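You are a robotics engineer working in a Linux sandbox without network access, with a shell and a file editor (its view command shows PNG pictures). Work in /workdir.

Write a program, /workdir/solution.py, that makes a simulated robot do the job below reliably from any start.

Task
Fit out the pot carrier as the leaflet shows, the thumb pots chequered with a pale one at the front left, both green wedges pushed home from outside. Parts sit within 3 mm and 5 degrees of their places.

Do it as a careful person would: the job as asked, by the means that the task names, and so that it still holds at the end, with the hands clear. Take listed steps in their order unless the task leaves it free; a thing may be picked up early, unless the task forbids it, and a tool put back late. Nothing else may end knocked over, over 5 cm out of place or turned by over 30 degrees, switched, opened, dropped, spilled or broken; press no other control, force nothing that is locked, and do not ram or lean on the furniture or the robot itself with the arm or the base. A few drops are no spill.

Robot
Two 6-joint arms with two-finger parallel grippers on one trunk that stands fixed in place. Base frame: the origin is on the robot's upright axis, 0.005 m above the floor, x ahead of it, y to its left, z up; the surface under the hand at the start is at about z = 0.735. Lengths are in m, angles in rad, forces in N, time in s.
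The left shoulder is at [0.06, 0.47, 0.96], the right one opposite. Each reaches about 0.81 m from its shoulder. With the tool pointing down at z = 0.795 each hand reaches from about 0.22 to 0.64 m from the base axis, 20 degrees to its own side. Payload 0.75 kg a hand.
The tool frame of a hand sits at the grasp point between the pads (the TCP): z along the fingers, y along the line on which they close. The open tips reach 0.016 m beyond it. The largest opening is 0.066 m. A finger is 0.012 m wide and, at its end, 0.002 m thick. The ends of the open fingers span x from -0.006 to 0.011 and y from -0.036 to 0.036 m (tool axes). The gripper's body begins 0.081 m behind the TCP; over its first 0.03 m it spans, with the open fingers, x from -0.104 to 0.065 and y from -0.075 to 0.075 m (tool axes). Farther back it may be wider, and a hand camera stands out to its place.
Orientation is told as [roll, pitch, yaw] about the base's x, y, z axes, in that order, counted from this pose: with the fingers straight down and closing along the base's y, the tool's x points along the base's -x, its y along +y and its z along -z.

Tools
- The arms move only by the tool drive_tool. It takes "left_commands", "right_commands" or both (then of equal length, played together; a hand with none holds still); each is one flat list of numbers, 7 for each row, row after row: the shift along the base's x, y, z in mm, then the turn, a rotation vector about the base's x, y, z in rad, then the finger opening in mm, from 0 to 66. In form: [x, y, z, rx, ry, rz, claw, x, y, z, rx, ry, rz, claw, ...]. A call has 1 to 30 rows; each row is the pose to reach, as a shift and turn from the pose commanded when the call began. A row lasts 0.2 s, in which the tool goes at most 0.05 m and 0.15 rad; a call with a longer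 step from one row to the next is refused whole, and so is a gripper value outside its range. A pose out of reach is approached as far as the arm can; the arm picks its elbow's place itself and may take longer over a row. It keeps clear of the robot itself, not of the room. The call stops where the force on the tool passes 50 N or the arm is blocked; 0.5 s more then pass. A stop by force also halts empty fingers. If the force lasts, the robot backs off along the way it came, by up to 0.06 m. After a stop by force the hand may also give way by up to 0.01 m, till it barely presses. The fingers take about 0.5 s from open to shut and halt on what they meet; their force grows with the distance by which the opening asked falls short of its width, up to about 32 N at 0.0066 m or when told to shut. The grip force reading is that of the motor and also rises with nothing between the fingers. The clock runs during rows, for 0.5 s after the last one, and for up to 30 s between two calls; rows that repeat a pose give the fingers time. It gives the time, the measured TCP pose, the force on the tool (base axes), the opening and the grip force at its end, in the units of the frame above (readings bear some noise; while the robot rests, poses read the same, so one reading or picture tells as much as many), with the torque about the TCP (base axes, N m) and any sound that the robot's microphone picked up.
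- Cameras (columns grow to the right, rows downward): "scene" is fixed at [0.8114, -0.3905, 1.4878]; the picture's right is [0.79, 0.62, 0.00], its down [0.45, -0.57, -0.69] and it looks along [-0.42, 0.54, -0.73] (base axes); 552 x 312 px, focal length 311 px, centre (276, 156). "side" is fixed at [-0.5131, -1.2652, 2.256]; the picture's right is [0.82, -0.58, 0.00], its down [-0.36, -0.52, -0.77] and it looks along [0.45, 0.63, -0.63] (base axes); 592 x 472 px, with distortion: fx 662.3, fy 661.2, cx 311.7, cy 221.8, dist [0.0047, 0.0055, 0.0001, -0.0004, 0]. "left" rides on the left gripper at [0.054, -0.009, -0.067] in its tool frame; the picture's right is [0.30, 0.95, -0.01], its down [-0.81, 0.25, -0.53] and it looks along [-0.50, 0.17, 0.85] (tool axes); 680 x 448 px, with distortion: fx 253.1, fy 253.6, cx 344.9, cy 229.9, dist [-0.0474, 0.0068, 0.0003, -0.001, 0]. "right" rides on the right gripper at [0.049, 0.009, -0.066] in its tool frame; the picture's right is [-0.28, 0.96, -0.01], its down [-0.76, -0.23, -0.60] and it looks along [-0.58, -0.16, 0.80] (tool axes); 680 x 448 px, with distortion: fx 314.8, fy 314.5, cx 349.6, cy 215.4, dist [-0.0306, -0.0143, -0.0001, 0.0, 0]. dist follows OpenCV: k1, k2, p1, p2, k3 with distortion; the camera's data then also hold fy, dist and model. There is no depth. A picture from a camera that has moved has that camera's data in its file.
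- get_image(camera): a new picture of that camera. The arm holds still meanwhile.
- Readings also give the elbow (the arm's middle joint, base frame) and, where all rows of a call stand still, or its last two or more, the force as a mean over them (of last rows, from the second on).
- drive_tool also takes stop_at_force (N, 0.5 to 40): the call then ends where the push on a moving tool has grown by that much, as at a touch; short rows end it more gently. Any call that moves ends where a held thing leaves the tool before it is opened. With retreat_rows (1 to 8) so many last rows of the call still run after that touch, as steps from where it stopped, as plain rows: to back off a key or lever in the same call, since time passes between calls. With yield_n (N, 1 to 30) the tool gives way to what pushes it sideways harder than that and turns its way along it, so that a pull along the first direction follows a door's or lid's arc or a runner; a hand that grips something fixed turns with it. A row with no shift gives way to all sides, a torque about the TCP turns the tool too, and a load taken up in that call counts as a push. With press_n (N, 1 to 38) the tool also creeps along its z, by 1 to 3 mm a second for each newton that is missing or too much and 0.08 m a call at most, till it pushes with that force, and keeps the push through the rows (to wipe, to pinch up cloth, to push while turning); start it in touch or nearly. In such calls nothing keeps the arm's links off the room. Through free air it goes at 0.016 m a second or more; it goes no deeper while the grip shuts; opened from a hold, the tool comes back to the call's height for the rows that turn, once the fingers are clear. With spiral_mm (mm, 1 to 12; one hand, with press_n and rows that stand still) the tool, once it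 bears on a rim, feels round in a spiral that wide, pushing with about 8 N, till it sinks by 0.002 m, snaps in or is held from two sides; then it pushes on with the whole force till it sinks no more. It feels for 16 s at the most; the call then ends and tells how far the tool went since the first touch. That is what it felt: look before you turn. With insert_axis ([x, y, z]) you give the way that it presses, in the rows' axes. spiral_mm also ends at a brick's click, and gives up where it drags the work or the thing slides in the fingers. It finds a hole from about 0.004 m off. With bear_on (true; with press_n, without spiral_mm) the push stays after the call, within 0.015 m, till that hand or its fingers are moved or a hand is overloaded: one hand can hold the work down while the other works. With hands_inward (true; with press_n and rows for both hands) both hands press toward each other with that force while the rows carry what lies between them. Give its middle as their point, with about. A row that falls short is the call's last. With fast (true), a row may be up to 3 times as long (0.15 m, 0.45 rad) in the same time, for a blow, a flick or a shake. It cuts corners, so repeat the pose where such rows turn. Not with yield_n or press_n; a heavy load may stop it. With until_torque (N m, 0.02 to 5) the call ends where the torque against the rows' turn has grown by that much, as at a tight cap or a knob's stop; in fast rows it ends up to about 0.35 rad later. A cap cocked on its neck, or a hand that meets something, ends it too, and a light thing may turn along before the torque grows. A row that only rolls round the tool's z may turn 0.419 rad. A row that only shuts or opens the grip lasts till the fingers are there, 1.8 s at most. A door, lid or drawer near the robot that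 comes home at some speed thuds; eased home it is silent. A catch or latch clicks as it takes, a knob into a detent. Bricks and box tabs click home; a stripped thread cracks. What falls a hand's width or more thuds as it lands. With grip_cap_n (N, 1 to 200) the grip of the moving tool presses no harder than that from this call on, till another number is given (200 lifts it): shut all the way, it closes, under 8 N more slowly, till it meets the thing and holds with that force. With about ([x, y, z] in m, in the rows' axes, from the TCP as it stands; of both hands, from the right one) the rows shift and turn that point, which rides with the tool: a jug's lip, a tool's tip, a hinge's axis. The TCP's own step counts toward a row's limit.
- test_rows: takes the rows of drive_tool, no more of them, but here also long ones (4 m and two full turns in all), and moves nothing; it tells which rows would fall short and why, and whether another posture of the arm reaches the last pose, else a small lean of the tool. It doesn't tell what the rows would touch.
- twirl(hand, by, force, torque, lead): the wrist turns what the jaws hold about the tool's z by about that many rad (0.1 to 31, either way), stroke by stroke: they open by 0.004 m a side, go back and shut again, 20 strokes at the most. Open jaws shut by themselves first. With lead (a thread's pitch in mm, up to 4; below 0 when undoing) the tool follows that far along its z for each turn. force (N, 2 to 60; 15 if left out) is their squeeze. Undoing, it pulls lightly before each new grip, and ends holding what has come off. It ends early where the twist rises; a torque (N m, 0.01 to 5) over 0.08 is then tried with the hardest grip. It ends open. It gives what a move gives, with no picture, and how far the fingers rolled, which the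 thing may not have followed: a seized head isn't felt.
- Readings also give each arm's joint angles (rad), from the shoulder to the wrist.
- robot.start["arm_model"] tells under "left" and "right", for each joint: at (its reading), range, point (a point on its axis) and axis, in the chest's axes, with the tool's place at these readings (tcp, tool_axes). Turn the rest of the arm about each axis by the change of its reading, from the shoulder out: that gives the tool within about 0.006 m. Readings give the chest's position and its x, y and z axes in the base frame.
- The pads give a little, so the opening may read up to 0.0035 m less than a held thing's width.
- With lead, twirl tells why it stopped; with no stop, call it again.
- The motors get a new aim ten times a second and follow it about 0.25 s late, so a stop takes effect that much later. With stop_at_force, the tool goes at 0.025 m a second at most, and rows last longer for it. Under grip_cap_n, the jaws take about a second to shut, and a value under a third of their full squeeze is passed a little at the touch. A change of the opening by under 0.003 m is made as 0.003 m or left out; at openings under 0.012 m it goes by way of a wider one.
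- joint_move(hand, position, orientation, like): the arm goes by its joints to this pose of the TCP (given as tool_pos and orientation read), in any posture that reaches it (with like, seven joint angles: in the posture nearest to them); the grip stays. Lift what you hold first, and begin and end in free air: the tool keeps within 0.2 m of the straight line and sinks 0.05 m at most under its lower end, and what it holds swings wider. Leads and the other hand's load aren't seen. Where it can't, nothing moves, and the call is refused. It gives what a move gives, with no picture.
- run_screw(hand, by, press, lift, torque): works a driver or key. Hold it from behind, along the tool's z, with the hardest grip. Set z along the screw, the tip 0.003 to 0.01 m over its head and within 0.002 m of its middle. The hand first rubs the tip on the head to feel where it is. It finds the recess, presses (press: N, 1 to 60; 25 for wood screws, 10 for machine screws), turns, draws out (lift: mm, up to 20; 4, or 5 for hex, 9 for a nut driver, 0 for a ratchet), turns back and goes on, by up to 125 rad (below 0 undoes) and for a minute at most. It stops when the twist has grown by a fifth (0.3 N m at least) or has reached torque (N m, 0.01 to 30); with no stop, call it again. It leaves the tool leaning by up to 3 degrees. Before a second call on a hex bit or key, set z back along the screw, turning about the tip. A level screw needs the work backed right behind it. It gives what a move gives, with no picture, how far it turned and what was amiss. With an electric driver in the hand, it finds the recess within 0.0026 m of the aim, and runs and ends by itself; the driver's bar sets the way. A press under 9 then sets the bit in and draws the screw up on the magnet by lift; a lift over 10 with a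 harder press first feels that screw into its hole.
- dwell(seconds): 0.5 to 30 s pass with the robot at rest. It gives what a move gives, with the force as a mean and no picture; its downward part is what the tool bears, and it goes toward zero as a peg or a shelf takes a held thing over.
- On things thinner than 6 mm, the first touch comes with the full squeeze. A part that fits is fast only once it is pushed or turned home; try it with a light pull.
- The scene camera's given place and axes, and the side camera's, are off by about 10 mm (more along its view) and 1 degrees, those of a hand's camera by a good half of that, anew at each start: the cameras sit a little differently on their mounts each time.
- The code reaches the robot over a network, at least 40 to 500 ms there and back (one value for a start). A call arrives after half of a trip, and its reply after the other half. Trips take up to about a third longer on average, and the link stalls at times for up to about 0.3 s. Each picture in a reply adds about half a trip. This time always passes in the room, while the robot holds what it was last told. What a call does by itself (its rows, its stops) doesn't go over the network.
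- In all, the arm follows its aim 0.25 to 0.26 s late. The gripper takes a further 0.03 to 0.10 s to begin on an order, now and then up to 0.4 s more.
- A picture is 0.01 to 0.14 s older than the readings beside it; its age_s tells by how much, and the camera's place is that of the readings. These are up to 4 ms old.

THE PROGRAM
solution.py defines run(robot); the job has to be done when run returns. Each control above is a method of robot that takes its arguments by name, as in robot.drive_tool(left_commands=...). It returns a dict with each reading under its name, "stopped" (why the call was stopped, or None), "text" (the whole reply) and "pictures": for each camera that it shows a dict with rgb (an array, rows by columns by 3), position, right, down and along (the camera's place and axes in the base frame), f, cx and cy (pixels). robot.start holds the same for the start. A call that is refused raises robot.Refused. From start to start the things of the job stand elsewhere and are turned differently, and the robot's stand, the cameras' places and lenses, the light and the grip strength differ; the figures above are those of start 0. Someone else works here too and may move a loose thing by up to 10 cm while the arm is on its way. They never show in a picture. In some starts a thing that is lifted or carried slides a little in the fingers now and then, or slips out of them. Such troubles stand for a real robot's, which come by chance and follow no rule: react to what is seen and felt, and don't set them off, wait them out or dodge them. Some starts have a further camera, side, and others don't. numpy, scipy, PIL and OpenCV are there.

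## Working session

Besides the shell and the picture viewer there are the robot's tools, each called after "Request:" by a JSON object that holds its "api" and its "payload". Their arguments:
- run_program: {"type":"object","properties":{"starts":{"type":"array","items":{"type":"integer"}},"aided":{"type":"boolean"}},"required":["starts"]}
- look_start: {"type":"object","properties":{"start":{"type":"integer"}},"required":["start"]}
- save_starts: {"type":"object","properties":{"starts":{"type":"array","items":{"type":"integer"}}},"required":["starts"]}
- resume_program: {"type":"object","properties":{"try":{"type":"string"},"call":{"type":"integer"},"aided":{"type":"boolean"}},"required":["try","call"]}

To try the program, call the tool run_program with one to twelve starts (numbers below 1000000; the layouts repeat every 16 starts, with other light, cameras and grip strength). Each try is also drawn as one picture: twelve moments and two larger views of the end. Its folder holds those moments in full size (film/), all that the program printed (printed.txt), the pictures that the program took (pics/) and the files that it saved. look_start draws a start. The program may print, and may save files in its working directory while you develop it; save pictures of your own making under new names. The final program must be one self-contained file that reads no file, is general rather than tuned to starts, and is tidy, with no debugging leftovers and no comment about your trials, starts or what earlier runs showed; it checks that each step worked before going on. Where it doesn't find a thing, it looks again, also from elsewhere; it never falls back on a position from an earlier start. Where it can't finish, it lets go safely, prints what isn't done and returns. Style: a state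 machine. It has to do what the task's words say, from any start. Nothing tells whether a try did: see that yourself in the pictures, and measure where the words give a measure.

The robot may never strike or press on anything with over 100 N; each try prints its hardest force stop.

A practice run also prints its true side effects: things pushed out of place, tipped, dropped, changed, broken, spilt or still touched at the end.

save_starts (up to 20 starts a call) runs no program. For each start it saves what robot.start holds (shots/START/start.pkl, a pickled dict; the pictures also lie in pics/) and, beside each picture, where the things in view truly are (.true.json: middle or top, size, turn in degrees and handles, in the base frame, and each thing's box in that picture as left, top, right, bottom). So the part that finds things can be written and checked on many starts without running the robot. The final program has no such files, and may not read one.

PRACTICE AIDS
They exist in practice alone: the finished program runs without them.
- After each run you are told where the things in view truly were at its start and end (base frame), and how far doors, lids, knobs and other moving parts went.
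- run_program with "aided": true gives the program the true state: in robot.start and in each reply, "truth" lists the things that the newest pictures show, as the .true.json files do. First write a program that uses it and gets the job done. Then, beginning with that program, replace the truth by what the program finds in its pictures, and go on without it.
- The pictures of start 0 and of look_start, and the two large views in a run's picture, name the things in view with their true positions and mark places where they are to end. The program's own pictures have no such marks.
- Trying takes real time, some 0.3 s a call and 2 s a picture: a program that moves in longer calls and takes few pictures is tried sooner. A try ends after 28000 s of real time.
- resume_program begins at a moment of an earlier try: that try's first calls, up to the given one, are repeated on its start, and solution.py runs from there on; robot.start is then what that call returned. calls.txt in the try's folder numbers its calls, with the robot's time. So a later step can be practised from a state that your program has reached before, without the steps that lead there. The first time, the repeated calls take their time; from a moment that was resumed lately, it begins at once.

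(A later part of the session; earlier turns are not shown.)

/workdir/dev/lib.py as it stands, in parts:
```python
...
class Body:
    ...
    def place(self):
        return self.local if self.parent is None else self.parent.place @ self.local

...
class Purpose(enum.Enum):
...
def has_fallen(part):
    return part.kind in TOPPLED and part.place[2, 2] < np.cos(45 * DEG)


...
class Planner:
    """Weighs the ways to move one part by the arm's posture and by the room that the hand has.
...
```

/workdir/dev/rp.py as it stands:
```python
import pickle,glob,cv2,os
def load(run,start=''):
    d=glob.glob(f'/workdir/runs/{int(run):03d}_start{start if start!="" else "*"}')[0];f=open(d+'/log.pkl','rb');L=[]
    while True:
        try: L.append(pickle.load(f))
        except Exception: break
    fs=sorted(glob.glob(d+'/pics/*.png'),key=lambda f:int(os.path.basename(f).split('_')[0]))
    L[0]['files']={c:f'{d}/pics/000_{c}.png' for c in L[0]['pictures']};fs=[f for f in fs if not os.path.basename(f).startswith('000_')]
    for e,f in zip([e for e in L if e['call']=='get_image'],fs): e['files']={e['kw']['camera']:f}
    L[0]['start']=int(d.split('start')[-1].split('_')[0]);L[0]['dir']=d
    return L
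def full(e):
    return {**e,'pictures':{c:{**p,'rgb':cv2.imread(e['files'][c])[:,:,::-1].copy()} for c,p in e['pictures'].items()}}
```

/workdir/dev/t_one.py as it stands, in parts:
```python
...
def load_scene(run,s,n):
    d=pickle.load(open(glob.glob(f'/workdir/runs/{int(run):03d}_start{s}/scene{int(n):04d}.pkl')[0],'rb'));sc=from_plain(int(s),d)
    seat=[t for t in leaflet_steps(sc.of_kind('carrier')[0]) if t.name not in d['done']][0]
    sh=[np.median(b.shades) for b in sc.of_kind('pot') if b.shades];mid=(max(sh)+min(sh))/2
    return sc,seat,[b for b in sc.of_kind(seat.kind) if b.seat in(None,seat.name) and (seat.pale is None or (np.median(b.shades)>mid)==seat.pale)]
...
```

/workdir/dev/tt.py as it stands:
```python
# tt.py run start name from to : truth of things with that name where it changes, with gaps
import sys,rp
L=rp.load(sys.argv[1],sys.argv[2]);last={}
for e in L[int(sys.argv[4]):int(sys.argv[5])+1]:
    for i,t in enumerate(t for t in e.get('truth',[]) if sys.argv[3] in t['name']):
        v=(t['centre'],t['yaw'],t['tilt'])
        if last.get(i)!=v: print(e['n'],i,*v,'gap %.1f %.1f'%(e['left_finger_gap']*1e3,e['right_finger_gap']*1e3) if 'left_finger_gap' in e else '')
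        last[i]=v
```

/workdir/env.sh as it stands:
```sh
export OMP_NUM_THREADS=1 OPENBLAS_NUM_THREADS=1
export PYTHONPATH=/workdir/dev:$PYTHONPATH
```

```bash
cd /workdir && . env.sh; tail -45 runs/022_start85/trace.txt | cut -c1-200; cd dev; python3 tt.py 022 85 "short" 90 135; cat t_one.py; cat t_fall.py
```

```text
68 CHECK cpu 29
70   look l cal88/420,r88/420 lol85/420,r92/420 [-0.6 -0.2 -0.1 | 0.0 -0.0 0.1] car 519.8 149.2 -98.7
70 CHOOSE cpu 29
70 PICK middle short divider -> middle short divider left at [0.544 0.515 0.745] x 26 tilt 0 slack -10 open 34 cpu 34
75   look l sh88/308 tool[0.6 26.1 -169.8 | -0.7 -1.4 0.2]
76 GRIP cpu 34
77   look l sh92/420 tool[1.2 -1.3 -31.6 | -0.2 -0.5 0.7]
79   look l sh94/420 tool[3.1 -1.1 0.7 | 0.2 0.4 0.2]
81   look l sh96/420 tool[1.3 -0.8 0.7 | 0.1 0.0 -0.2]
82 LIFT cpu 35
84   look l sh72/227 [31.8 -365.2 29.7 | -10.9 0.2 -5.1] in[-1.5 0.1 -0.3 | -0.3 0.5 -0.1] gap 7.0
84 CARRY cpu 35
85 TROUBLE the left arm was stopped on its way
85 RECOVER cpu 35
85 TROUBLE the short divider is not in the fingers
85 RECOVER cpu 35
85 CHOOSE cpu 35
85 SEARCH cpu 35
87   look l 
89   look l 
91   look l 
94   look l 
94 CHOOSE cpu 42
94 PICK middle short divider -> middle short divider left at [0.696 0.361 0.745] x -26 tilt 10 slack 10 open 34 cpu 46
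96   look l sh98/238 tool[-26.7 -27.0 -161.5 | 5.8 -2.4 0.1]
97 GRIP cpu 46
98   look l sh93/315 tool[-6.1 2.2 -28.2 | 0.0 0.2 -0.1]
100   look l sh94/331 tool[0.3 2.6 1.5 | -0.0 0.5 -0.2]
102   look l sh97/420 tool[1.0 0.8 0.9 | 0.0 -0.0 0.2]
103 LIFT cpu 47
105   look l sh93/243 [143.0 235.8 34.0 | -10.1 -7.2 73.6] in[-1.6 -0.0 -0.8 | 0.3 0.0 -0.2] gap 7.0
105 CARRY cpu 47
107   look l ca89/420 sh72/247 [-1.6 -0.4 171.2 | -0.8 -0.6 -0.4] in[-1.7 -0.0 -0.8 | 0.3 0.1 -0.2] gap 6.7 car 520.4 149.2 -98.7
111   look l cal90/420,r89/420 shl78/247,r80/232 [-1.3 1.2 55.9 | -0.1 -0.8 0.3] in[-1.6 -0.1 -1.0 | 0.1 0.0 -0.2] gap 6.7 car 520.5 149.2 -98.7
111 ENTER cpu 48
118   look l cal90/420,r89/420 shl81/245,r82/226 [-0.2 0.0 35.3 | 0.1 -0.0 0.3] in[-1.6 -0.1 -1.0 | 0.1 -0.1 -0.2] gap 6.7 car 520.5 149.2 -98.7
121   look l cal89/420,r88/420 shl82/224,r80/205 [0.2 -0.5 26.9 | 0.1 -0.1 0.2] in[-1.6 -0.1 -1.0 | -0.0 -0.1 -0.2] gap 6.7 car 520.5 149.2 -98.7
121 FEED cpu 49
124   look l cal87/420,r87/420 shl89/179,r85/154 [0.1 -0.5 11.4 | 0.1 -0.1 0.2] in[-1.6 -0.1 -1.0 | -0.0 -0.1 -0.2] gap 6.7 car 520.5 149.2 -98.7
127   look l cal85/420,r88/420 shl92/135,r88/129 [0.7 -0.6 -0.2 | -0.2 -0.0 0.0] in[-1.7 -0.1 -0.9 | -0.0 -0.1 -0.2] gap 6.7 car 520.5 149.1 -98.7
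127 RELEASE cpu 50
130 CHECK cpu 50
132   look l cal90/420,r88/420 shl97/342,r83/167 [0.7 -0.6 -0.0 | 0.1 -0.2 0.1] car 520.5 149.2 -98.7
132 CHOOSE cpu 50
132 FINISH cpu 57
90 0 [0.609, 0.156, 0.761] -98.0 0 gap 65.6 65.9
90 1 [0.698, 0.359, 0.761] -115.0 0 gap 65.6 65.9
90 2 [0.517, 0.487, 0.75] -93.0 90 gap 65.6 65.9
103 1 [0.698, 0.358, 0.761] -115.0 12 gap 7.0 65.9
104 1 [0.699, 0.358, 0.802] -115.0 12 gap 7.0 65.9
106 1 [0.52, 0.146, 0.94] 171.0 1 gap 6.7 65.9
109 1 [0.521, 0.148, 0.825] 171.0 1 gap 6.7 65.9
110 1 [0.521, 0.148, 0.824] 171.0 1 
112 1 [0.522, 0.147, 0.802] 171.0 0 gap 6.7 65.9
113 1 [0.52, 0.147, 0.803] 171.0 0 gap 6.7 65.9
114 1 [0.523, 0.146, 0.806] 171.0 0 gap 6.7 65.9
116 1 [0.522, 0.146, 0.804] 171.0 0 gap 6.7 65.9
119 1 [0.522, 0.146, 0.795] 171.0 0 gap 6.7 65.9
122 1 [0.522, 0.146, 0.78] 171.0 0 gap 6.7 65.9
125 1 [0.522, 0.146, 0.769] 171.0 0 gap 6.7 65.9
# t_one.py run start n : plan the next move from a dumped scene
from t_plan import *
def load_scene(run,s,n):
    d=pickle.load(open(glob.glob(f'/workdir/runs/{int(run):03d}_start{s}/scene{int(n):04d}.pkl')[0],'rb'));sc=from_plain(int(s),d)
    seat=[t for t in leaflet_steps(sc.of_kind('carrier')[0]) if t.name not in d['done']][0]
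    sh=[np.median(b.shades) for b in sc.of_kind('pot') if b.shades];mid=(max(sh)+min(sh))/2
    return sc,seat,[b for b in sc.of_kind(seat.kind) if b.seat in(None,seat.name) and (seat.pale is None or (np.median(b.shades)>mid)==seat.pale)]
if __name__=='__main__':
  sc,seat,parts=load_scene(*sys.argv[1:4])
  for k in range(3):
    t=time.time();c,m=plan_move(sc,parts,seat);print(seat.name,round(c,1),'%.1fs'%(time.time()-t))
    if not m: break
    T=m.seat.places(sc.scale)[m.twin];print(' ',m.part.kind,m.hand.name,m.seat.name,m.purpose,(m.grip.point/MM).round(),m.grip.local[:3,2].round(2),(offset(m.part.place,T)*1000).round())
    if m.seat is seat: break
    m.part.local=inv(m.part.parent.place)@T
# t_fall.py run start scene_n upto kind: search the pictures after a dumped scene for a fallen part
from t_plan import *
import rp,lib
def scene_at(run,s,n,upto):
    L=rp.load(run,s);d=pickle.load(open(L[0]['dir']+f'/scene{int(n):04d}.pkl','rb'))
    sc=Scene(rp.full(L[0]));sc.scale=d['scale'];sc.table.local=d['table'];g=sc.ground;g.height=d['ground']['height'].astype(float);g.wall=d['ground']['wall'];g.seen_past=d['ground']['seen_past']
    sc.spread*=1e-3
    for k,T,par,sh,seat in d['bodies']:
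        if par in('left','right'): continue
        b=sc.add(k,T,doubt(.5,.3),sc.of_kind(par)[0] if sc.of_kind(par) else None);b.shades=sh;b.seat=seat
    for nm,h in d['hands'].items(): H=sc.hands[nm];H.errors=h['errors'];H.gap=h['gap'];H.camera.local=h['mount'];H.table_hue=h['hue'];sc.set_reading(H,h['read'])
    P=[]
    for e in L:
        if int(n)<e['n']<=int(upto):
            if e['call']=='drive_tool':
                for nm,h in sc.hands.items(): sc.set_reading(h,read_pose(e,nm));h.gap=e[nm+'_finger_gap']
            else: c=e['kw']['camera'];P.append(sc.take_in(sc.hands[c],rp.full(e)['pictures'][c]))
    return sc,P,d
def plan(sc,b,seat):
    t=time.time();c,m=plan_move(sc,[b],seat);o='%s %.1f %.0fs'%(b.kind,c,time.time()-t)
    if m:
        o+=' %s %s %s at %s along %s'%(m.part is b,m.hand.name,m.purpose.name,(m.grip.point/MM).round(),(b.place@m.grip.local)[:3,2].round(1))
        if m.purpose is Purpose.HAND_OVER:
            c,(T,g)=Meeting(sc,b,seat).best(m.hand,m.grip);o+=' meet %.1f %s tilt %.0f take %s %s'%(c,T[:3,3].round(2),np.arccos(T[2,2])/DEG,(g.point/MM).round(),g.local[:3,2].round(1))
    else: o+=' picks %d'%len(Planner(sc,b,(),Purpose.HAND_OVER).picks)
    print(o,flush=True)
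if __name__=='__main__':
    sc,P,d=scene_at(*sys.argv[1:5]);kind=sys.argv[5];s0=lib.support;S=[]
    def sup(sc,P,k,pl,but=()):
        r=s0(sc,P,k,pl,but);S.append((r,pl));return r
    lib.support=sup;t=time.time()
    with sc.looking_back(): F=find_parts(sc,P,kind,1,.72,True)
    show=lambda T:(apply(T,SOLIDS[kind].middle*sc.scale).round(3),'tilt %.0f'%(np.arccos(T[2,2])/DEG),T[2,:2].round(2))
    for r,T in sorted(S,key=lambda x:-x[0])[:1]: print('%.2f'%r,*show(T),kind=='sign' and round(lettering([f.picture for f in fullest_views(sc,P,kind,T,F)],T),2))
    print('%.0fs'%(time.time()-t),[show(b.place) for b in F])
    seat=[t for t in leaflet_steps(sc.of_kind('carrier')[0]) if t.name not in d['done'] and t.kind==kind][0]
    if F: plan(sc,F[0],seat)
```

```bash
cd /workdir && . env.sh && grep -n "PICK sign" runs/022_start86/trace.txt | head -20; awk '/PICK sign/{f=1} f' runs/022_start86/trace.txt | head -90 | cut -c1-200
```

```text
165:305 PICK sign -> sign left at [0.347 0.421 0.748] x 0 tilt 10 slack 0 open 30 cpu 59
175:317 PICK sign -> sign left at [0.348 0.422 0.748] x 0 tilt 0 slack 0 open 30 cpu 60
183:324 PICK sign -> sign left at [0.348 0.422 0.747] x 0 tilt 20 slack 0 open 30 cpu 61
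190:329 PICK sign -> sign left at [0.348 0.422 0.747] x -13 tilt 20 slack 0 open 30 cpu 62
305 PICK sign -> sign left at [0.347 0.421 0.748] x 0 tilt 10 slack 0 open 30 cpu 59
308   look l si!48/246 tool[-20.9 5.3 -134.5 | -0.2 2.0 0.2]
310   look l st!57/113 si79/118 tool[-3.8 54.3 -84.8 | 16.0 -9.9 57.5]
311 GRIP cpu 60
312   look l st65/176 si66/324 tool[-6.3 4.2 -26.6 | 0.7 -0.3 -0.5]
314   look l st64/144 si68/247 tool[-4.2 0.3 -23.0 | 0.2 0.3 -0.0]
316   look l st!44/164 si75/170 tool[0.1 -0.2 0.5 | 0.1 0.5 0.1]
316 TROUBLE the sign has moved
316 RECOVER cpu 60
317 CHOOSE cpu 60
317 PICK sign -> sign left at [0.348 0.422 0.748] x 0 tilt 0 slack 0 open 30 cpu 60
319   look l si!55/222 tool[1.0 0.6 -134.7 | -1.1 2.2 -0.9]
321   look l st!58/102 si85/115 tool[-2.8 -40.1 -92.0 | -25.3 7.2 -58.2]
322 GRIP cpu 61
323   look l st70/148 si!49/342 tool[4.1 -2.6 -29.8 | -1.0 1.6 -1.2]
323 TROUBLE the sign has moved
323 RECOVER cpu 61
324 CHOOSE cpu 61
324 PICK sign -> sign left at [0.348 0.422 0.747] x 0 tilt 20 slack 0 open 30 cpu 61
326   look l si63/276 tool[-43.3 5.2 -129.7 | -0.7 0.7 -0.4]
327 GRIP cpu 61
328   look l st63/125 si!52/162 tool[-9.0 -4.5 -30.6 | -0.1 0.2 -0.4]
328 TROUBLE the sign has moved
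328 RECOVER cpu 61
329 CHOOSE cpu 61
329 PICK sign -> sign left at [0.348 0.422 0.747] x -13 tilt 20 slack 0 open 30 cpu 62
331   look l si70/212 tool[42.7 -4.0 -124.4 | 1.2 -0.3 1.9]
332 GRIP cpu 62
333   look l st63/173 si77/362 tool[10.6 -0.8 -29.6 | 0.2 0.2 0.8]
335   look l st66/142 si81/274 tool[1.2 -2.6 1.0 | 0.0 0.2 -0.0]
337   look l st75/140 si81/274 tool[1.0 -1.5 0.9 | 0.5 0.3 0.2]
339   look l st75/140 si81/274 tool[-0.1 -0.6 0.9 | 0.4 0.0 0.0]
340 LIFT cpu 62
342   look l si72/222 [312.2 46.7 34.7 | -0.7 -0.3 -20.0] in[-0.1 -0.0 -0.7 | -0.0 -0.0 0.0] gap 2.7
342 CARRY cpu 62
345    moved si [-0.4  0.1  0.4] [-0.1  0.2  0.2]
345   look l ca80/420 si79/230 [0.8 5.1 164.4 | -1.7 -0.2 0.5] in[-0.1 -0.1 -1.3 | -0.0 -0.3 -0.2] gap 2.7 car 562.7 167.6 -70.1
349    moved si [0.4 0.  0.1] [-0.1 -0.5  0.1]
349   look l cal91/420,r94/420 sil75/228,r91/126 [-0.8 1.4 47.7 | -0.3 -0.1 0.2] in[-0.2 -0.2 -1.7 | 0.0 -0.6 -0.0] gap 2.7 car 562.7 167.6 -70.0
349 ENTER cpu 63
356   look l cal90/420,r94/420 sil75/171,r97/124 [-0.4 -0.2 32.5 | 0.0 0.2 0.1] in[-0.1 -0.2 -1.7 | 0.1 -0.6 0.1] gap 2.7 car 562.8 167.6 -70.0
359   look l cal87/420,r93/420 sil75/171,r97/125 [1.4 0.8 29.8 | 0.3 -0.3 0.1] in[-0.1 -0.2 -1.7 | 0.2 -0.6 0.1] gap 2.7 car 562.8 167.5 -70.0
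366   look l cal90/420,r94/420 sil76/171,r98/123 [-0.2 0.4 32.7 | 0.0 -0.1 0.1] in[-0.2 -0.2 -1.6 | 0.2 -0.7 0.1] gap 2.7 car 562.6 167.6 -70.0
369   look l cal88/420,r94/420 sil82/171,r95/125 [1.5 0.8 29.7 | 0.1 -0.4 -0.1] in[-0.1 -0.3 -1.7 | 0.2 -0.7 0.1] gap 2.7 car 562.5 167.5 -70.0
375   look l cal87/420,r94/420 sil79/171,r96/123 [0.7 0.4 33.8 | -0.1 -0.3 -0.3] in[-0.2 -0.3 -1.7 | 0.2 -0.6 0.2] gap 2.7 car 562.4 167.5 -70.0
378   look l cal88/420,r94/420 sil76/171,r96/123 [0.2 0.4 34.5 | 0.1 -0.4 -0.4] in[-0.2 -0.3 -1.7 | 0.2 -0.6 0.2] gap 2.7 car 562.2 167.4 -70.0
381   look l cal87/420,r94/420 sil80/171,r97/124 [2.2 1.2 29.5 | 0.2 -0.8 -0.3] in[-0.1 -0.3 -1.7 | 0.2 -0.6 0.2] gap 2.7 car 562.3 167.4 -70.0
384   look l cal90/420,r94/420 sil78/171,r97/124 [-0.4 1.3 35.0 | 0.1 -0.4 0.5] in[-0.1 -0.3 -1.7 | 0.2 -0.5 0.2] gap 2.7 car 562.1 167.4 -70.0
390   look l cal90/420,r94/420 sil79/171,r97/125 [1.0 1.6 35.4 | -0.1 -0.4 0.9] in[-0.2 -0.3 -1.7 | 0.2 -0.5 0.2] gap 2.7 car 562.0 167.4 -69.9
394   look l cal89/420,r94/420 sil80/171,r97/123 [0.1 1.0 34.4 | 0.2 -0.2 0.4] in[-0.2 -0.3 -1.7 | 0.2 -0.4 0.2] gap 2.7 car 562.0 167.4 -69.9
397   look l cal86/420,r94/420 sil78/171,r96/124 [1.8 1.2 29.6 | 0.4 -0.6 0.2] in[-0.2 -0.3 -1.8 | 0.2 -0.4 0.2] gap 2.7 car 562.1 167.3 -69.9
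404   look l cal89/420,r94/420 sil77/171,r98/123 [1.7 1.9 35.1 | 0.2 -0.6 -0.3] in[-0.2 -0.3 -1.8 | 0.2 -0.3 0.2] gap 2.7 car 561.6 167.3 -69.9
408   look l cal86/420,r94/420 sil74/171,r98/123 [0.4 1.3 33.6 | 0.5 0.1 -0.1] in[-0.2 -0.3 -1.6 | 0.2 -0.4 0.2] gap 2.7 car 561.4 167.2 -69.9
412   look l cal89/420,r95/420 sil76/171,r98/125 [0.8 1.1 34.5 | -0.1 -0.6 0.3] in[-0.2 -0.3 -1.7 | 0.2 -0.3 0.2] gap 2.7 car 561.4 167.2 -69.9
415   look l cal88/420,r94/420 sil78/171,r96/125 [1.9 1.3 29.4 | 0.1 -1.0 0.2] in[-0.2 -0.3 -1.7 | 0.2 -0.2 0.2] gap 2.7 car 561.5 167.2 -69.9
419   look l cal86/420,r95/420 sil78/171,r99/123 [1.2 1.6 33.4 | 0.4 -0.1 -0.6] in[-0.2 -0.3 -1.7 | 0.2 -0.1 0.2] gap 2.7 car 561.1 167.2 -69.8
422   look l cal87/420,r95/420 sil78/171,r100/123 [0.6 1.2 33.1 | 0.3 -0.2 -0.6] in[-0.2 -0.3 -1.8 | 0.2 -0.1 0.2] gap 2.7 car 561.0 167.2 -69.8
425   look l cal87/420,r95/420 sil78/171,r98/123 [1.3 1.2 34.3 | 0.2 -0.3 -0.7] in[-0.2 -0.3 -1.8 | 0.2 -0.0 0.2] gap 2.7 car 560.9 167.1 -69.8
428   look l cal86/420,r95/420 sil76/171,r98/123 [1.1 0.5 34.5 | 0.3 -0.1 -0.5] in[-0.2 -0.3 -1.7 | 0.2 -0.0 0.2] gap 2.7 car 560.9 167.1 -69.8
431   look l cal87/415,r96/420 sil77/171,r95/124 [2.9 1.3 29.7 | 0.3 -0.5 -0.3] in[-0.2 -0.3 -1.7 | 0.2 -0.0 0.2] gap 2.7 car 561.0 167.1 -69.8
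438   look l cal88/420,r94/420 sil76/171,r99/125 [1.4 1.7 34.8 | 0.1 -0.4 0.3] in[-0.2 -0.3 -1.8 | 0.2 0.1 0.2] gap 2.7 car 560.3 167.1 -69.7
441   look l cal86/420,r94/420 sil78/169,r97/124 [1.4 -0.0 34.2 | 0.5 -0.2 0.2] in[-0.2 -0.3 -1.8 | 0.2 0.2 0.2] gap 2.7 car 560.2 167.0 -69.6
444   look l cal84/420,r95/420 sil81/169,r95/126 [1.4 -0.5 34.3 | -0.1 -0.4 0.7] in[-0.2 -0.3 -1.8 | 0.2 0.1 0.2] gap 2.7 car 560.1 167.0 -69.6
447   look l cal87/420,r95/420 sil78/169,r97/125 [3.2 0.4 31.1 | 0.1 -0.7 0.8] in[-0.2 -0.3 -1.7 | 0.2 0.0 0.2] gap 2.7 car 560.1 167.0 -69.6
447 TROUBLE the sign won't go in
447 RECOVER cpu 71
451   look l ca83/420 po!72/29 si75/171 [7.6 3.2 173.2 | 0.3 -0.9 1.5] in[-0.1 -0.3 -1.7 | 0.2 0.0 0.2] gap 2.7 car 559.4 167.1 -69.6
451 CARRY cpu 71
453   look l ca85/420 si80/171 [3.0 -0.0 174.0 | 0.3 -0.5 -0.1] in[-0.1 -0.3 -1.7 | 0.2 -0.0 0.2] gap 2.7 car 559.4 167.0 -69.7
457   look l cal89/420,r94/420 sil80/171,r100/123 [-1.8 -3.6 49.8 | 0.1 -0.2 -0.3] in[-0.2 -0.3 -1.8 | 0.2 0.1 0.2] gap 2.7 car 559.4 167.0 -69.6
460   look l cal88/420,r94/420 sil76/171,r99/124 [-1.8 -1.1 47.2 | -0.1 -0.2 -0.0] in[-0.2 -0.3 -1.8 | 0.2 0.2 0.2] gap 2.7 car 559.5 167.1 -69.6
460 ENTER cpu 72
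467   look l cal87/420,r94/420 sil78/169,r99/123 [1.2 0.3 35.6 | 0.0 -0.5 0.0] in[-0.2 -0.3 -1.8 | 0.2 0.2 0.2] gap 2.7 car 559.5 167.1 -69.6
472   look l cal87/420,r94/420 sil78/169,r99/122 [0.9 1.1 34.2 | 0.3 -0.2 0.1] in[-0.1 -0.3 -1.8 | 0.2 0.2 0.2] gap 2.7 car 559.5 167.0 -69.6
475   look l cal86/418,r95/420 sil76/171,r99/122 [0.6 1.3 35.0 | 0.3 -0.2 0.0] in[-0.2 -0.3 -1.8 | 0.2 0.2 0.2] gap 2.7 car 559.5 167.1 -69.6
478   look l cal88/420,r94/420 sil81/170,r99/122 [0.1 0.5 33.7 | 0.1 -0.3 0.4] in[-0.2 -0.3 -1.8 | 0.2 0.2 0.2] gap 2.7 car 559.4 167.1 -69.6
481   look l cal86/420,r95/420 sil81/169,r94/122 [1.2 1.0 29.7 | 0.3 -0.8 0.2] in[-0.2 -0.3 -1.8 | 0.2 0.2 0.2] gap 2.7 car 559.5 167.0 -69.6
485   look l cal88/420,r94/420 sil76/169,r98/123 [0.8 1.0 34.7 | -0.1 -0.5 0.3] in[-0.2 -0.3 -1.9 | 0.2 0.3 0.2] gap 2.7 car 559.2 167.0 -69.6
489   look l cal85/420,r94/420 sil81/169,r97/123 [0.5 0.7 34.0 | -0.0 -0.2 0.1] in[-0.2 -0.3 -1.7 | 0.2 0.2 0.2] gap 2.7 car 559.2 167.0 -69.6
492   look l cal86/420,r94/420 sil79/169,r99/123 [1.0 0.7 34.4 | 0.1 -0.3 -0.0] in[-0.2 -0.3 -1.7 | 0.2 0.2 0.2] gap 2.7 car 559.1 167.0 -69.6
495   look l cal85/420,r94/420 sil80/170,r99/122 [0.0 0.3 33.0 | 0.5 0.2 -0.3] in[-0.2 -0.3 -1.6 | 0.2 0.1 0.2] gap 2.7 car 559.1 167.0 -69.6
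498   look l cal84/420,r93/420 sil81/169,r98/124 [3.2 -0.7 31.0 | 0.2 -0.7 -0.2] in[-0.2 -0.3 -1.7 | 0.2 0.2 0.2] gap 2.7 car 559.1 166.9 -69.6
505   look l cal86/419,r94/420 sil74/170,r100/122 [0.8 1.5 34.9 | 0.3 -0.3 0.1] in[-0.2 -0.3 -1.8 | 0.2 0.3 0.2] gap 2.7 car 559.1 167.0 -69.5
509   look l cal87/420,r94/420 sil78/169,r95/122 [-0.1 0.9 32.5 | 0.1 0.1 0.1] in[-0.2 -0.3 -1.6 | 0.2 0.1 0.2] gap 2.7 car 559.0 166.9 -69.5
512   look l cal86/420,r93/420 sil78/170,r95/122 [1.5 0.7 29.8 | 0.0 -0.4 -0.1] in[-0.2 -0.3 -1.7 | 0.2 0.2 0.2] gap 2.7 car 559.1 166.9 -69.5
516   look l cal84/420,r93/420 sil80/170,r98/122 [0.5 0.3 34.0 | -0.1 -0.2 -0.8] in[-0.2 -0.3 -1.7 | 0.2 0.2 0.2] gap 2.7 car 558.8 166.9 -69.5
521   look l cal86/420,r94/420 sil80/169,r99/123 [0.4 0.2 34.5 | -0.1 -0.4 -0.1] in[-0.2 -0.3 -1.7 | 0.2 0.2 0.2] gap 2.7 car 558.7 166.9 -69.5
524   look l cal87/420,r93/420 sil81/169,r99/123 [0.1 0.1 34.2 | -0.1 -0.3 -0.3] in[-0.2 -0.3 -1.7 | 0.2 0.3 0.2] gap 2.7 car 558.7 166.9 -69.5
527   look l cal86/420,r94/420 sil79/169,r95/122 [1.9 1.0 29.5 | 0.2 -0.8 -0.4] in[-0.2 -0.3 -1.8 | 0.2 0.4 0.2] gap 2.7 car 558.7 166.8 -69.5
532   look l cal87/420,r94/420 sil79/169,r99/122 [-0.4 0.8 33.8 | 0.1 -0.3 0.2] in[-0.2 -0.3 -1.8 | 0.2 0.4 0.2] gap 2.7 car 558.5 166.9 -69.5
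```

```bash
cd /workdir && . env.sh && grep -h "PICK.*divider" runs/019_start53/trace.txt runs/01[2-7]_start37/trace.txt 2>/dev/null | cut -c1-150; cd dev; python3 t_one.py 22 85 132; cat t_plan.py | head -30; cat ../src/b_parts.py | sed -n 1,140p
```

```text
23 PICK long divider -> long divider left at [0.51  0.336 0.75 ] x 42 tilt 0 slack 0 open 34 cpu 24
62 PICK middle short divider -> middle short divider left at [0.544 0.513 0.746] x 26 tilt 0 slack -10 open 34 cpu 35
111 PICK left short divider -> left short divider left at [0.697 0.36  0.746] x -26 tilt 20 slack -10 open 34 cpu 44
155 PICK right short divider -> table left at [0.518 0.148 0.746] x -134 tilt 0 slack 0 open 46 cpu 62
173 PICK right short divider -> right short divider left at [0.608 0.157 0.745] x 26 tilt 30 slack 0 open 26 cpu 66
22 PICK long divider -> long divider left at [0.51  0.339 0.748] x 42 tilt 0 slack 0 open 34 cpu 21
67 PICK middle short divider -> middle short divider left at [0.544 0.516 0.744] x -26 tilt 10 slack -10 open 34 cpu 33
230 PICK middle short divider -> middle short divider left at [0.627 0.378 0.745] x -26 tilt 10 slack 0 open 34 cpu 57
282 PICK left short divider -> left short divider left at [0.696 0.362 0.745] x -26 tilt 20 slack -10 open 34 cpu 69
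330 PICK right short divider -> table left at [0.53  0.143 0.745] x -134 tilt 0 slack 0 open 46 cpu 88
350 PICK right short divider -> right short divider left at [0.607 0.16  0.744] x 26 tilt 30 slack 0 open 19 cpu 93
left short divider inf 6.0s
from tr import *
import os
Body.failed_holds=[]
def from_plain(s,d):
    sc=Scene(pickle.load(open(f'/workdir/shots/{s%16}/start.pkl','rb')));sc.scale=d['scale'];sc.table.local=d['table'];g=sc.ground;g.height=d['ground']['height'].astype(float);g.wall=d['ground']['wall'];g.seen_past=d['ground']['seen_past']
    for k,T,par,sh,seat in d['bodies']: b=sc.add(k,T,doubt(1,1),sc.of_kind(par)[0] if sc.of_kind(par) else None);b.shades=sh;b.seat=seat
    for n,h in d['hands'].items(): H=sc.hands[n];H.errors=h['errors'];H.gap=h['gap'];H.camera.local=h['mount'];H.table_hue=h['hue'];sc.set_reading(H,h['read'])
    return sc
def scene_for(s):
    if os.path.exists(f'/workdir/scenes/plain{s}.pkl'): return from_plain(s,pickle.load(open(f'/workdir/scenes/plain{s}.pkl','rb')))
    sc=Scene(pickle.load(open(f'/workdir/shots/{s}/start.pkl','rb')))
    if os.path.exists(f'/workdir/scenes/scene{s}.pkl'):
        H=sc.hands;sc=pickle.load(open(f'/workdir/scenes/scene{s}.pkl','rb'));sc.trunk=Shape(TRUNK,pose((0,0,.96)));sc.ground.find_wall()
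        for n in H: sc.hands[n].chain=H[n].chain
        for b in sc.bodies: sc.ground.account_for(sc.shape(b),.02*(b.kind in SLATS))
        return sc
    TL,sc.scale=truth(s);sc.table.local[2,3]=[t for t in TL if t[0]=='carrier'][0][1][2,3]
    for k,T,n in TL:
        if T[2,3]<sc.table_z+.002: T[2,3]=sc.table_z
        sc.add(k,T,doubt(1,1)).shades=[float(n[0]=='p')]
    g=sc.ground;g.wall[3]=-.64;g.height[(g.spots[...,0]>.2)&(g.spots[...,1]<.64)&(g.spots[...,1]>-.3)]=0
    return sc
if __name__=='__main__':
  for s in map(int,sys.argv[1:]):
    sc=scene_for(s);C=sc.of_kind('carrier')[0];t=time.time();o='';sh=[np.median(b.shades) for b in sc.of_kind('pot')];mid=(max(sh)+min(sh))/2
    for seat in leaflet_steps(C):
        parts=[b for b in sc.of_kind(seat.kind) if b.parent is not C and (seat.pale is None or seat.pale==(np.median(b.shades)>mid))]
        o+=' '+seat.kind[:2]+':'
        if not parts: parts=[sc.add(seat.kind,flat_pose(.26,.3,sc.table_z,0),doubt(1,1))];o+='?'
        for k in range(5):


# ---------------------------------------------------------------- drawings of the parts (mm)

PITCH = 62.0
FLOOR = 7.8
RIM = 39.3
POST_IN, POST_OUT = 129.5, 139.3
SHOULDER_TOP, TENON_TOP = 124.8, 156.5
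HANDLE_THICK = 11.8
DIVIDER_HIGH, NOTCH = 29.5, 14.3
POT_RIM, POT_HIGH, POT_WALL, POT_TAPER = 61.35, 67.6, 3.73, 0.083
WEDGE_NECK = -5.8
SIGN_SLOT = -70.25
STAND_HIGH, STAND_FLOOR, SIGN_HIGH = 15.7, 4.0, 55.8


def carrier_solid():
    """x runs along the carrier, and the sign's holder is on the front, at -y."""
    quarter = [
        box(0, POST_IN, 62.1, 67.4, FLOOR, RIM),
        box(124.1, POST_IN, 0, 62.1, FLOOR, RIM),
        box(4.75, PITCH - 4.75, 58.2, 62.1, FLOOR, RIM),
        box(PITCH + 4.75, 124.1, 58.2, 62.1, FLOOR, RIM),
        box(120.2, 124.1, 4.75, 58.2, FLOOR, RIM),
        box(POST_IN, POST_OUT, 4.7, 10, 136.4, 147.3),
    ]
    end = [
        box(POST_IN, POST_OUT, -15.8, 15.8, 0, SHOULDER_TOP),
        box(POST_IN, POST_OUT, -10, 10, SHOULDER_TOP, 136.4),
        box(POST_IN, POST_OUT, -10, 10, 147.3, 154.4) + layer(131.4, 137.4, -8, 8, TENON_TOP),
        box(30.9, 39, -73.1, -67.4, 0, RIM),
        box(25.1, 39, -76.9, -73.1, 0, RIM),
    ]
    bottom = box(-POST_IN, POST_IN, -67.4, 67.4, 0, FLOOR)
    return Solid([bottom] + mirrored(mirrored(quarter, 1) + end, 0))


def long_divider_solid():
    teeth = [box(4.75, PITCH - 4.75, -3.9, 3.9, NOTCH, DIVIDER_HIGH),
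             box(PITCH + 4.75, 123.2, -3.9, 3.9, NOTCH, DIVIDER_HIGH)]
    return Solid([box(-123.2, 123.2, -3.9, 3.9, 0, NOTCH)] + mirrored(teeth, 0), 0.7)


def short_divider_solid():
    feet = mirrored([box(4.75, 61.2, -3.9, 3.9, 0, 15.3)], 0)
    return Solid([box(-61.2, 61.2, -3.9, 3.9, 15.3, DIVIDER_HIGH)] + feet, 0.7)


def pot_solid():
    """A tapered square tube with horns and feet; its keyholes look along x."""
    def half(z):
        return 15.7 + POT_TAPER * z, 16.32 + POT_TAPER * z

    def end_wall(z, corner=None):
        a, b = half(z)
        return layer(a - POT_WALL, a, -b if corner is None else b - corner, b, z)

    def side_wall(z, corner=None):
        a, b = np.subtract(half(z), (POT_WALL, 0))
        return layer(-a if corner is None else a + POT_WALL - corner, a, b - POT_WALL, b, z)

    corner = [end_wall(POT_RIM, 6.2) + end_wall(POT_HIGH, 2.67), end_wall(0, 3) + end_wall(5, 7.4),
              side_wall(POT_RIM, 10.65) + side_wall(POT_HIGH, 6.8),
              side_wall(0, 4.7) + side_wall(5, 7.3)]
    return Solid(mirrored([end_wall(5) + end_wall(POT_RIM)], 0)
                 + mirrored([side_wall(5) + side_wall(POT_RIM)], 1)
                 + mirrored(mirrored(corner, 0), 1))


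def handle_solid():
    end = [box(140.4, 167.6, -16.9, 16.9, 0, HANDLE_THICK)]
    end += mirrored([box(128.4, 140.4, 10.75, 16.9, 0, HANDLE_THICK)], 1)
    return Solid([box(-128.4, 128.4, -16.9, 16.9, 0, HANDLE_THICK)] + mirrored(end, 0))


def wedge_solid():
    """The point is at +x."""
    point = list(itertools.product((21.3,), (-2.1, 2.1), (1.8, 7.0)))
    return Solid([box(-21.3, WEDGE_NECK, -9.8, 9.8, 0, 8.8),
                  box(WEDGE_NECK, 15.3, -3.95, 3.95, 0, 8.8) + point], 0.6)


STAND = box(-47.5, 47.5, -12, 12, 0, STAND_HIGH)
SIGN = np.array(box(-30, 30, -1.95, 1.95, 0, SIGN_HIGH))
SOLIDS = {
    "carrier": carrier_solid(),
    "long divider": long_divider_solid(),
    "short divider": short_divider_solid(),
    "sign": Solid([SIGN], 0.7, outline_only=True),
    "sign's top": Solid([box(-30, 30, -1.95, 1.95, SIGN_HIGH - 0.2, SIGN_HIGH)], 0.7, outline_only=True),
    "stand": Solid([STAND], outline_only=True),
    "sign in stand": Solid([STAND, SIGN + UP * STAND_FLOOR], outline_only=True),
    "pot": pot_solid(),
    "handle": handle_solid(),
    "wedge": wedge_solid(),
}
COUNTS = {"handle": 1, "long divider": 1, "pot": 8, "short divider": 3, "sign": 1, "wedge": 2}


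# ---------------------------------------------------------------- drawings of the hand (mm)

TIP, TIP_MIDDLE = 16.1, 4.0
FINGER_END = layer(-0.9, 9.4, 0, 0.5, TIP) + layer(-15.4, 22.9, 4.0, 10, -26)
KNUCKLE = layer(-16, 23, 4, 18, -26)
FINGER = [layer(-1.2, 9.4, 0, 2.5, TIP) + KNUCKLE,
          KNUCKLE + layer(-25, 31, 8, 26, -48) + layer(-25, 31, 11, 26, -80)]
FINGERS = {side: Solid([np.array(piece) * (1, side, 1) for piece in FINGER], 4) for side in (1, -1)}
PALM = Solid([box(-35, 30, -75, 75, -102, -79), box(-40, 30, -32, 32, -225, -102),
              box(-106, -40, -24, 24, -150, -95), box(30, 68, -30, 30, -90, -58)], 12)
LINK = Solid([box(-40, 40, -50, 50, -40, 330)], 20)
TRUNK = Solid([box(-200, 165, -570, 570, -260, -140)] + mirrored(
    [box(-45, 165, 365, 575, -140, -90) + layer(20, 100, 410, 530, 40)], 1), 20)


def finger_ends(gap):
    return Solid(mirrored([np.array(FINGER_END) + (0, gap / MM / 2, 0)], 1))


def finger_shapes(tool, gap):
    return [Shape(solid, shifted(tool, tool[:3, 1] * side * gap / 2))
            for side, solid in FINGERS.items()]


# ---------------------------------------------------------------- arm kinematics

DOWN = np.diag([-1.0, 1.0, -1.0])
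UPPER_ARM, UPPER_BEND = np.hypot(0.3, 0.06), np.arctan2(0.06, 0.3)
FOREARM, WRIST_TO_TOOL, FULL_STRETCH = 0.3, 0.1997, 0.601
JOINT_MARGINS = np.array([0.08, 0.02, 0.08, 0.08, 0.08, 0.08])


def read_pose(reply, hand):
    turn = Rotation.from_euler("xyz", reply[hand + "_orientation"]).as_matrix()
    return pose(reply[hand + "_tool_pos"], turn @ DOWN)


class Chain:
    """Waist, shoulder, elbow and a roll-pitch-roll wrist."""
```

View /workdir/runs/022_start85/film.png

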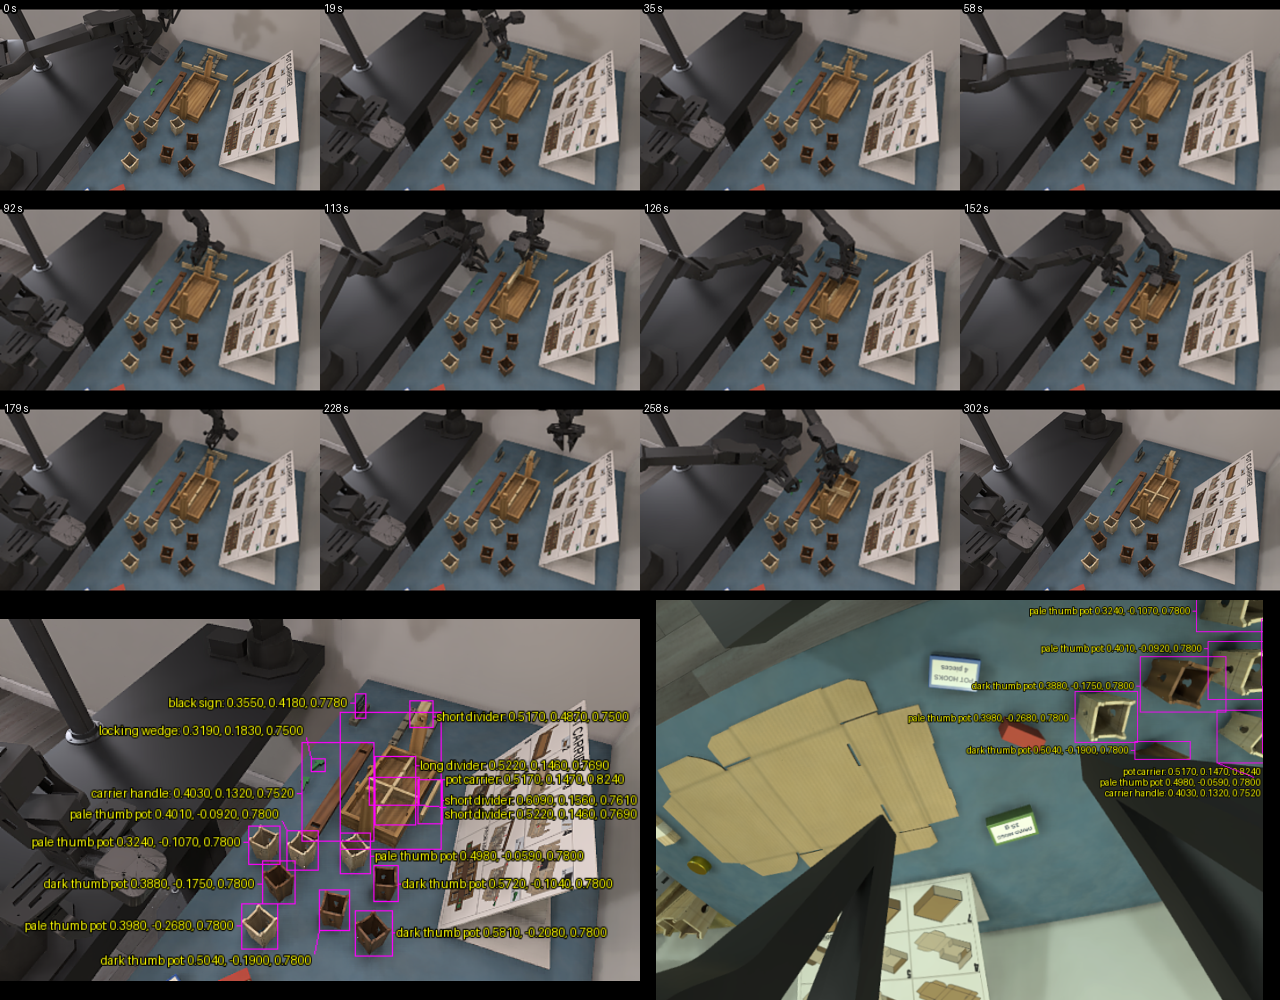

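```bash
cd /workdir/dev && . ../env.sh && cat > t_x.py <<'E'
from t_one import *
sc,seat,parts=load_scene(*sys.argv[1:4])
for p in parts:
    print(p.kind,p.place[:3,3].round(3),has_fallen(p),p.place[2,:3].round(2))
    for f in (plan_transfer,plan_clearing,plan_towing):
        t=time.time();c,m=f(sc,[p],seat);print('  ',f.__name__,round(c,1),m and (m.part.kind,m.hand.name,m.purpose.name),'%.1fs'%(time.time()-t))
    if has_fallen(p):
        P=Planner(sc,p,(),Purpose.HAND_OVER);print('  picks',len(P.picks),len(P.holds))
E
python3 t_x.py 22 85 132; python3 ov.py 22 85 87,89,91,94 2 2 "short divider"
```

```text
short divider [0.607 0.159 0.745] False [0.   0.01 1.  ]
   plan_transfer inf None 2.5s
   plan_clearing inf None 2.5s
   plan_towing inf None 0.5s
short divider [0.5  0.49 0.75] True [-0.    1.   -0.02]
   plan_transfer 4.6 ('short divider', 'left', 'HAND_OVER') 10.2s
   plan_clearing inf None 10.1s
   plan_towing inf None 0.6s
  picks 48 216
```

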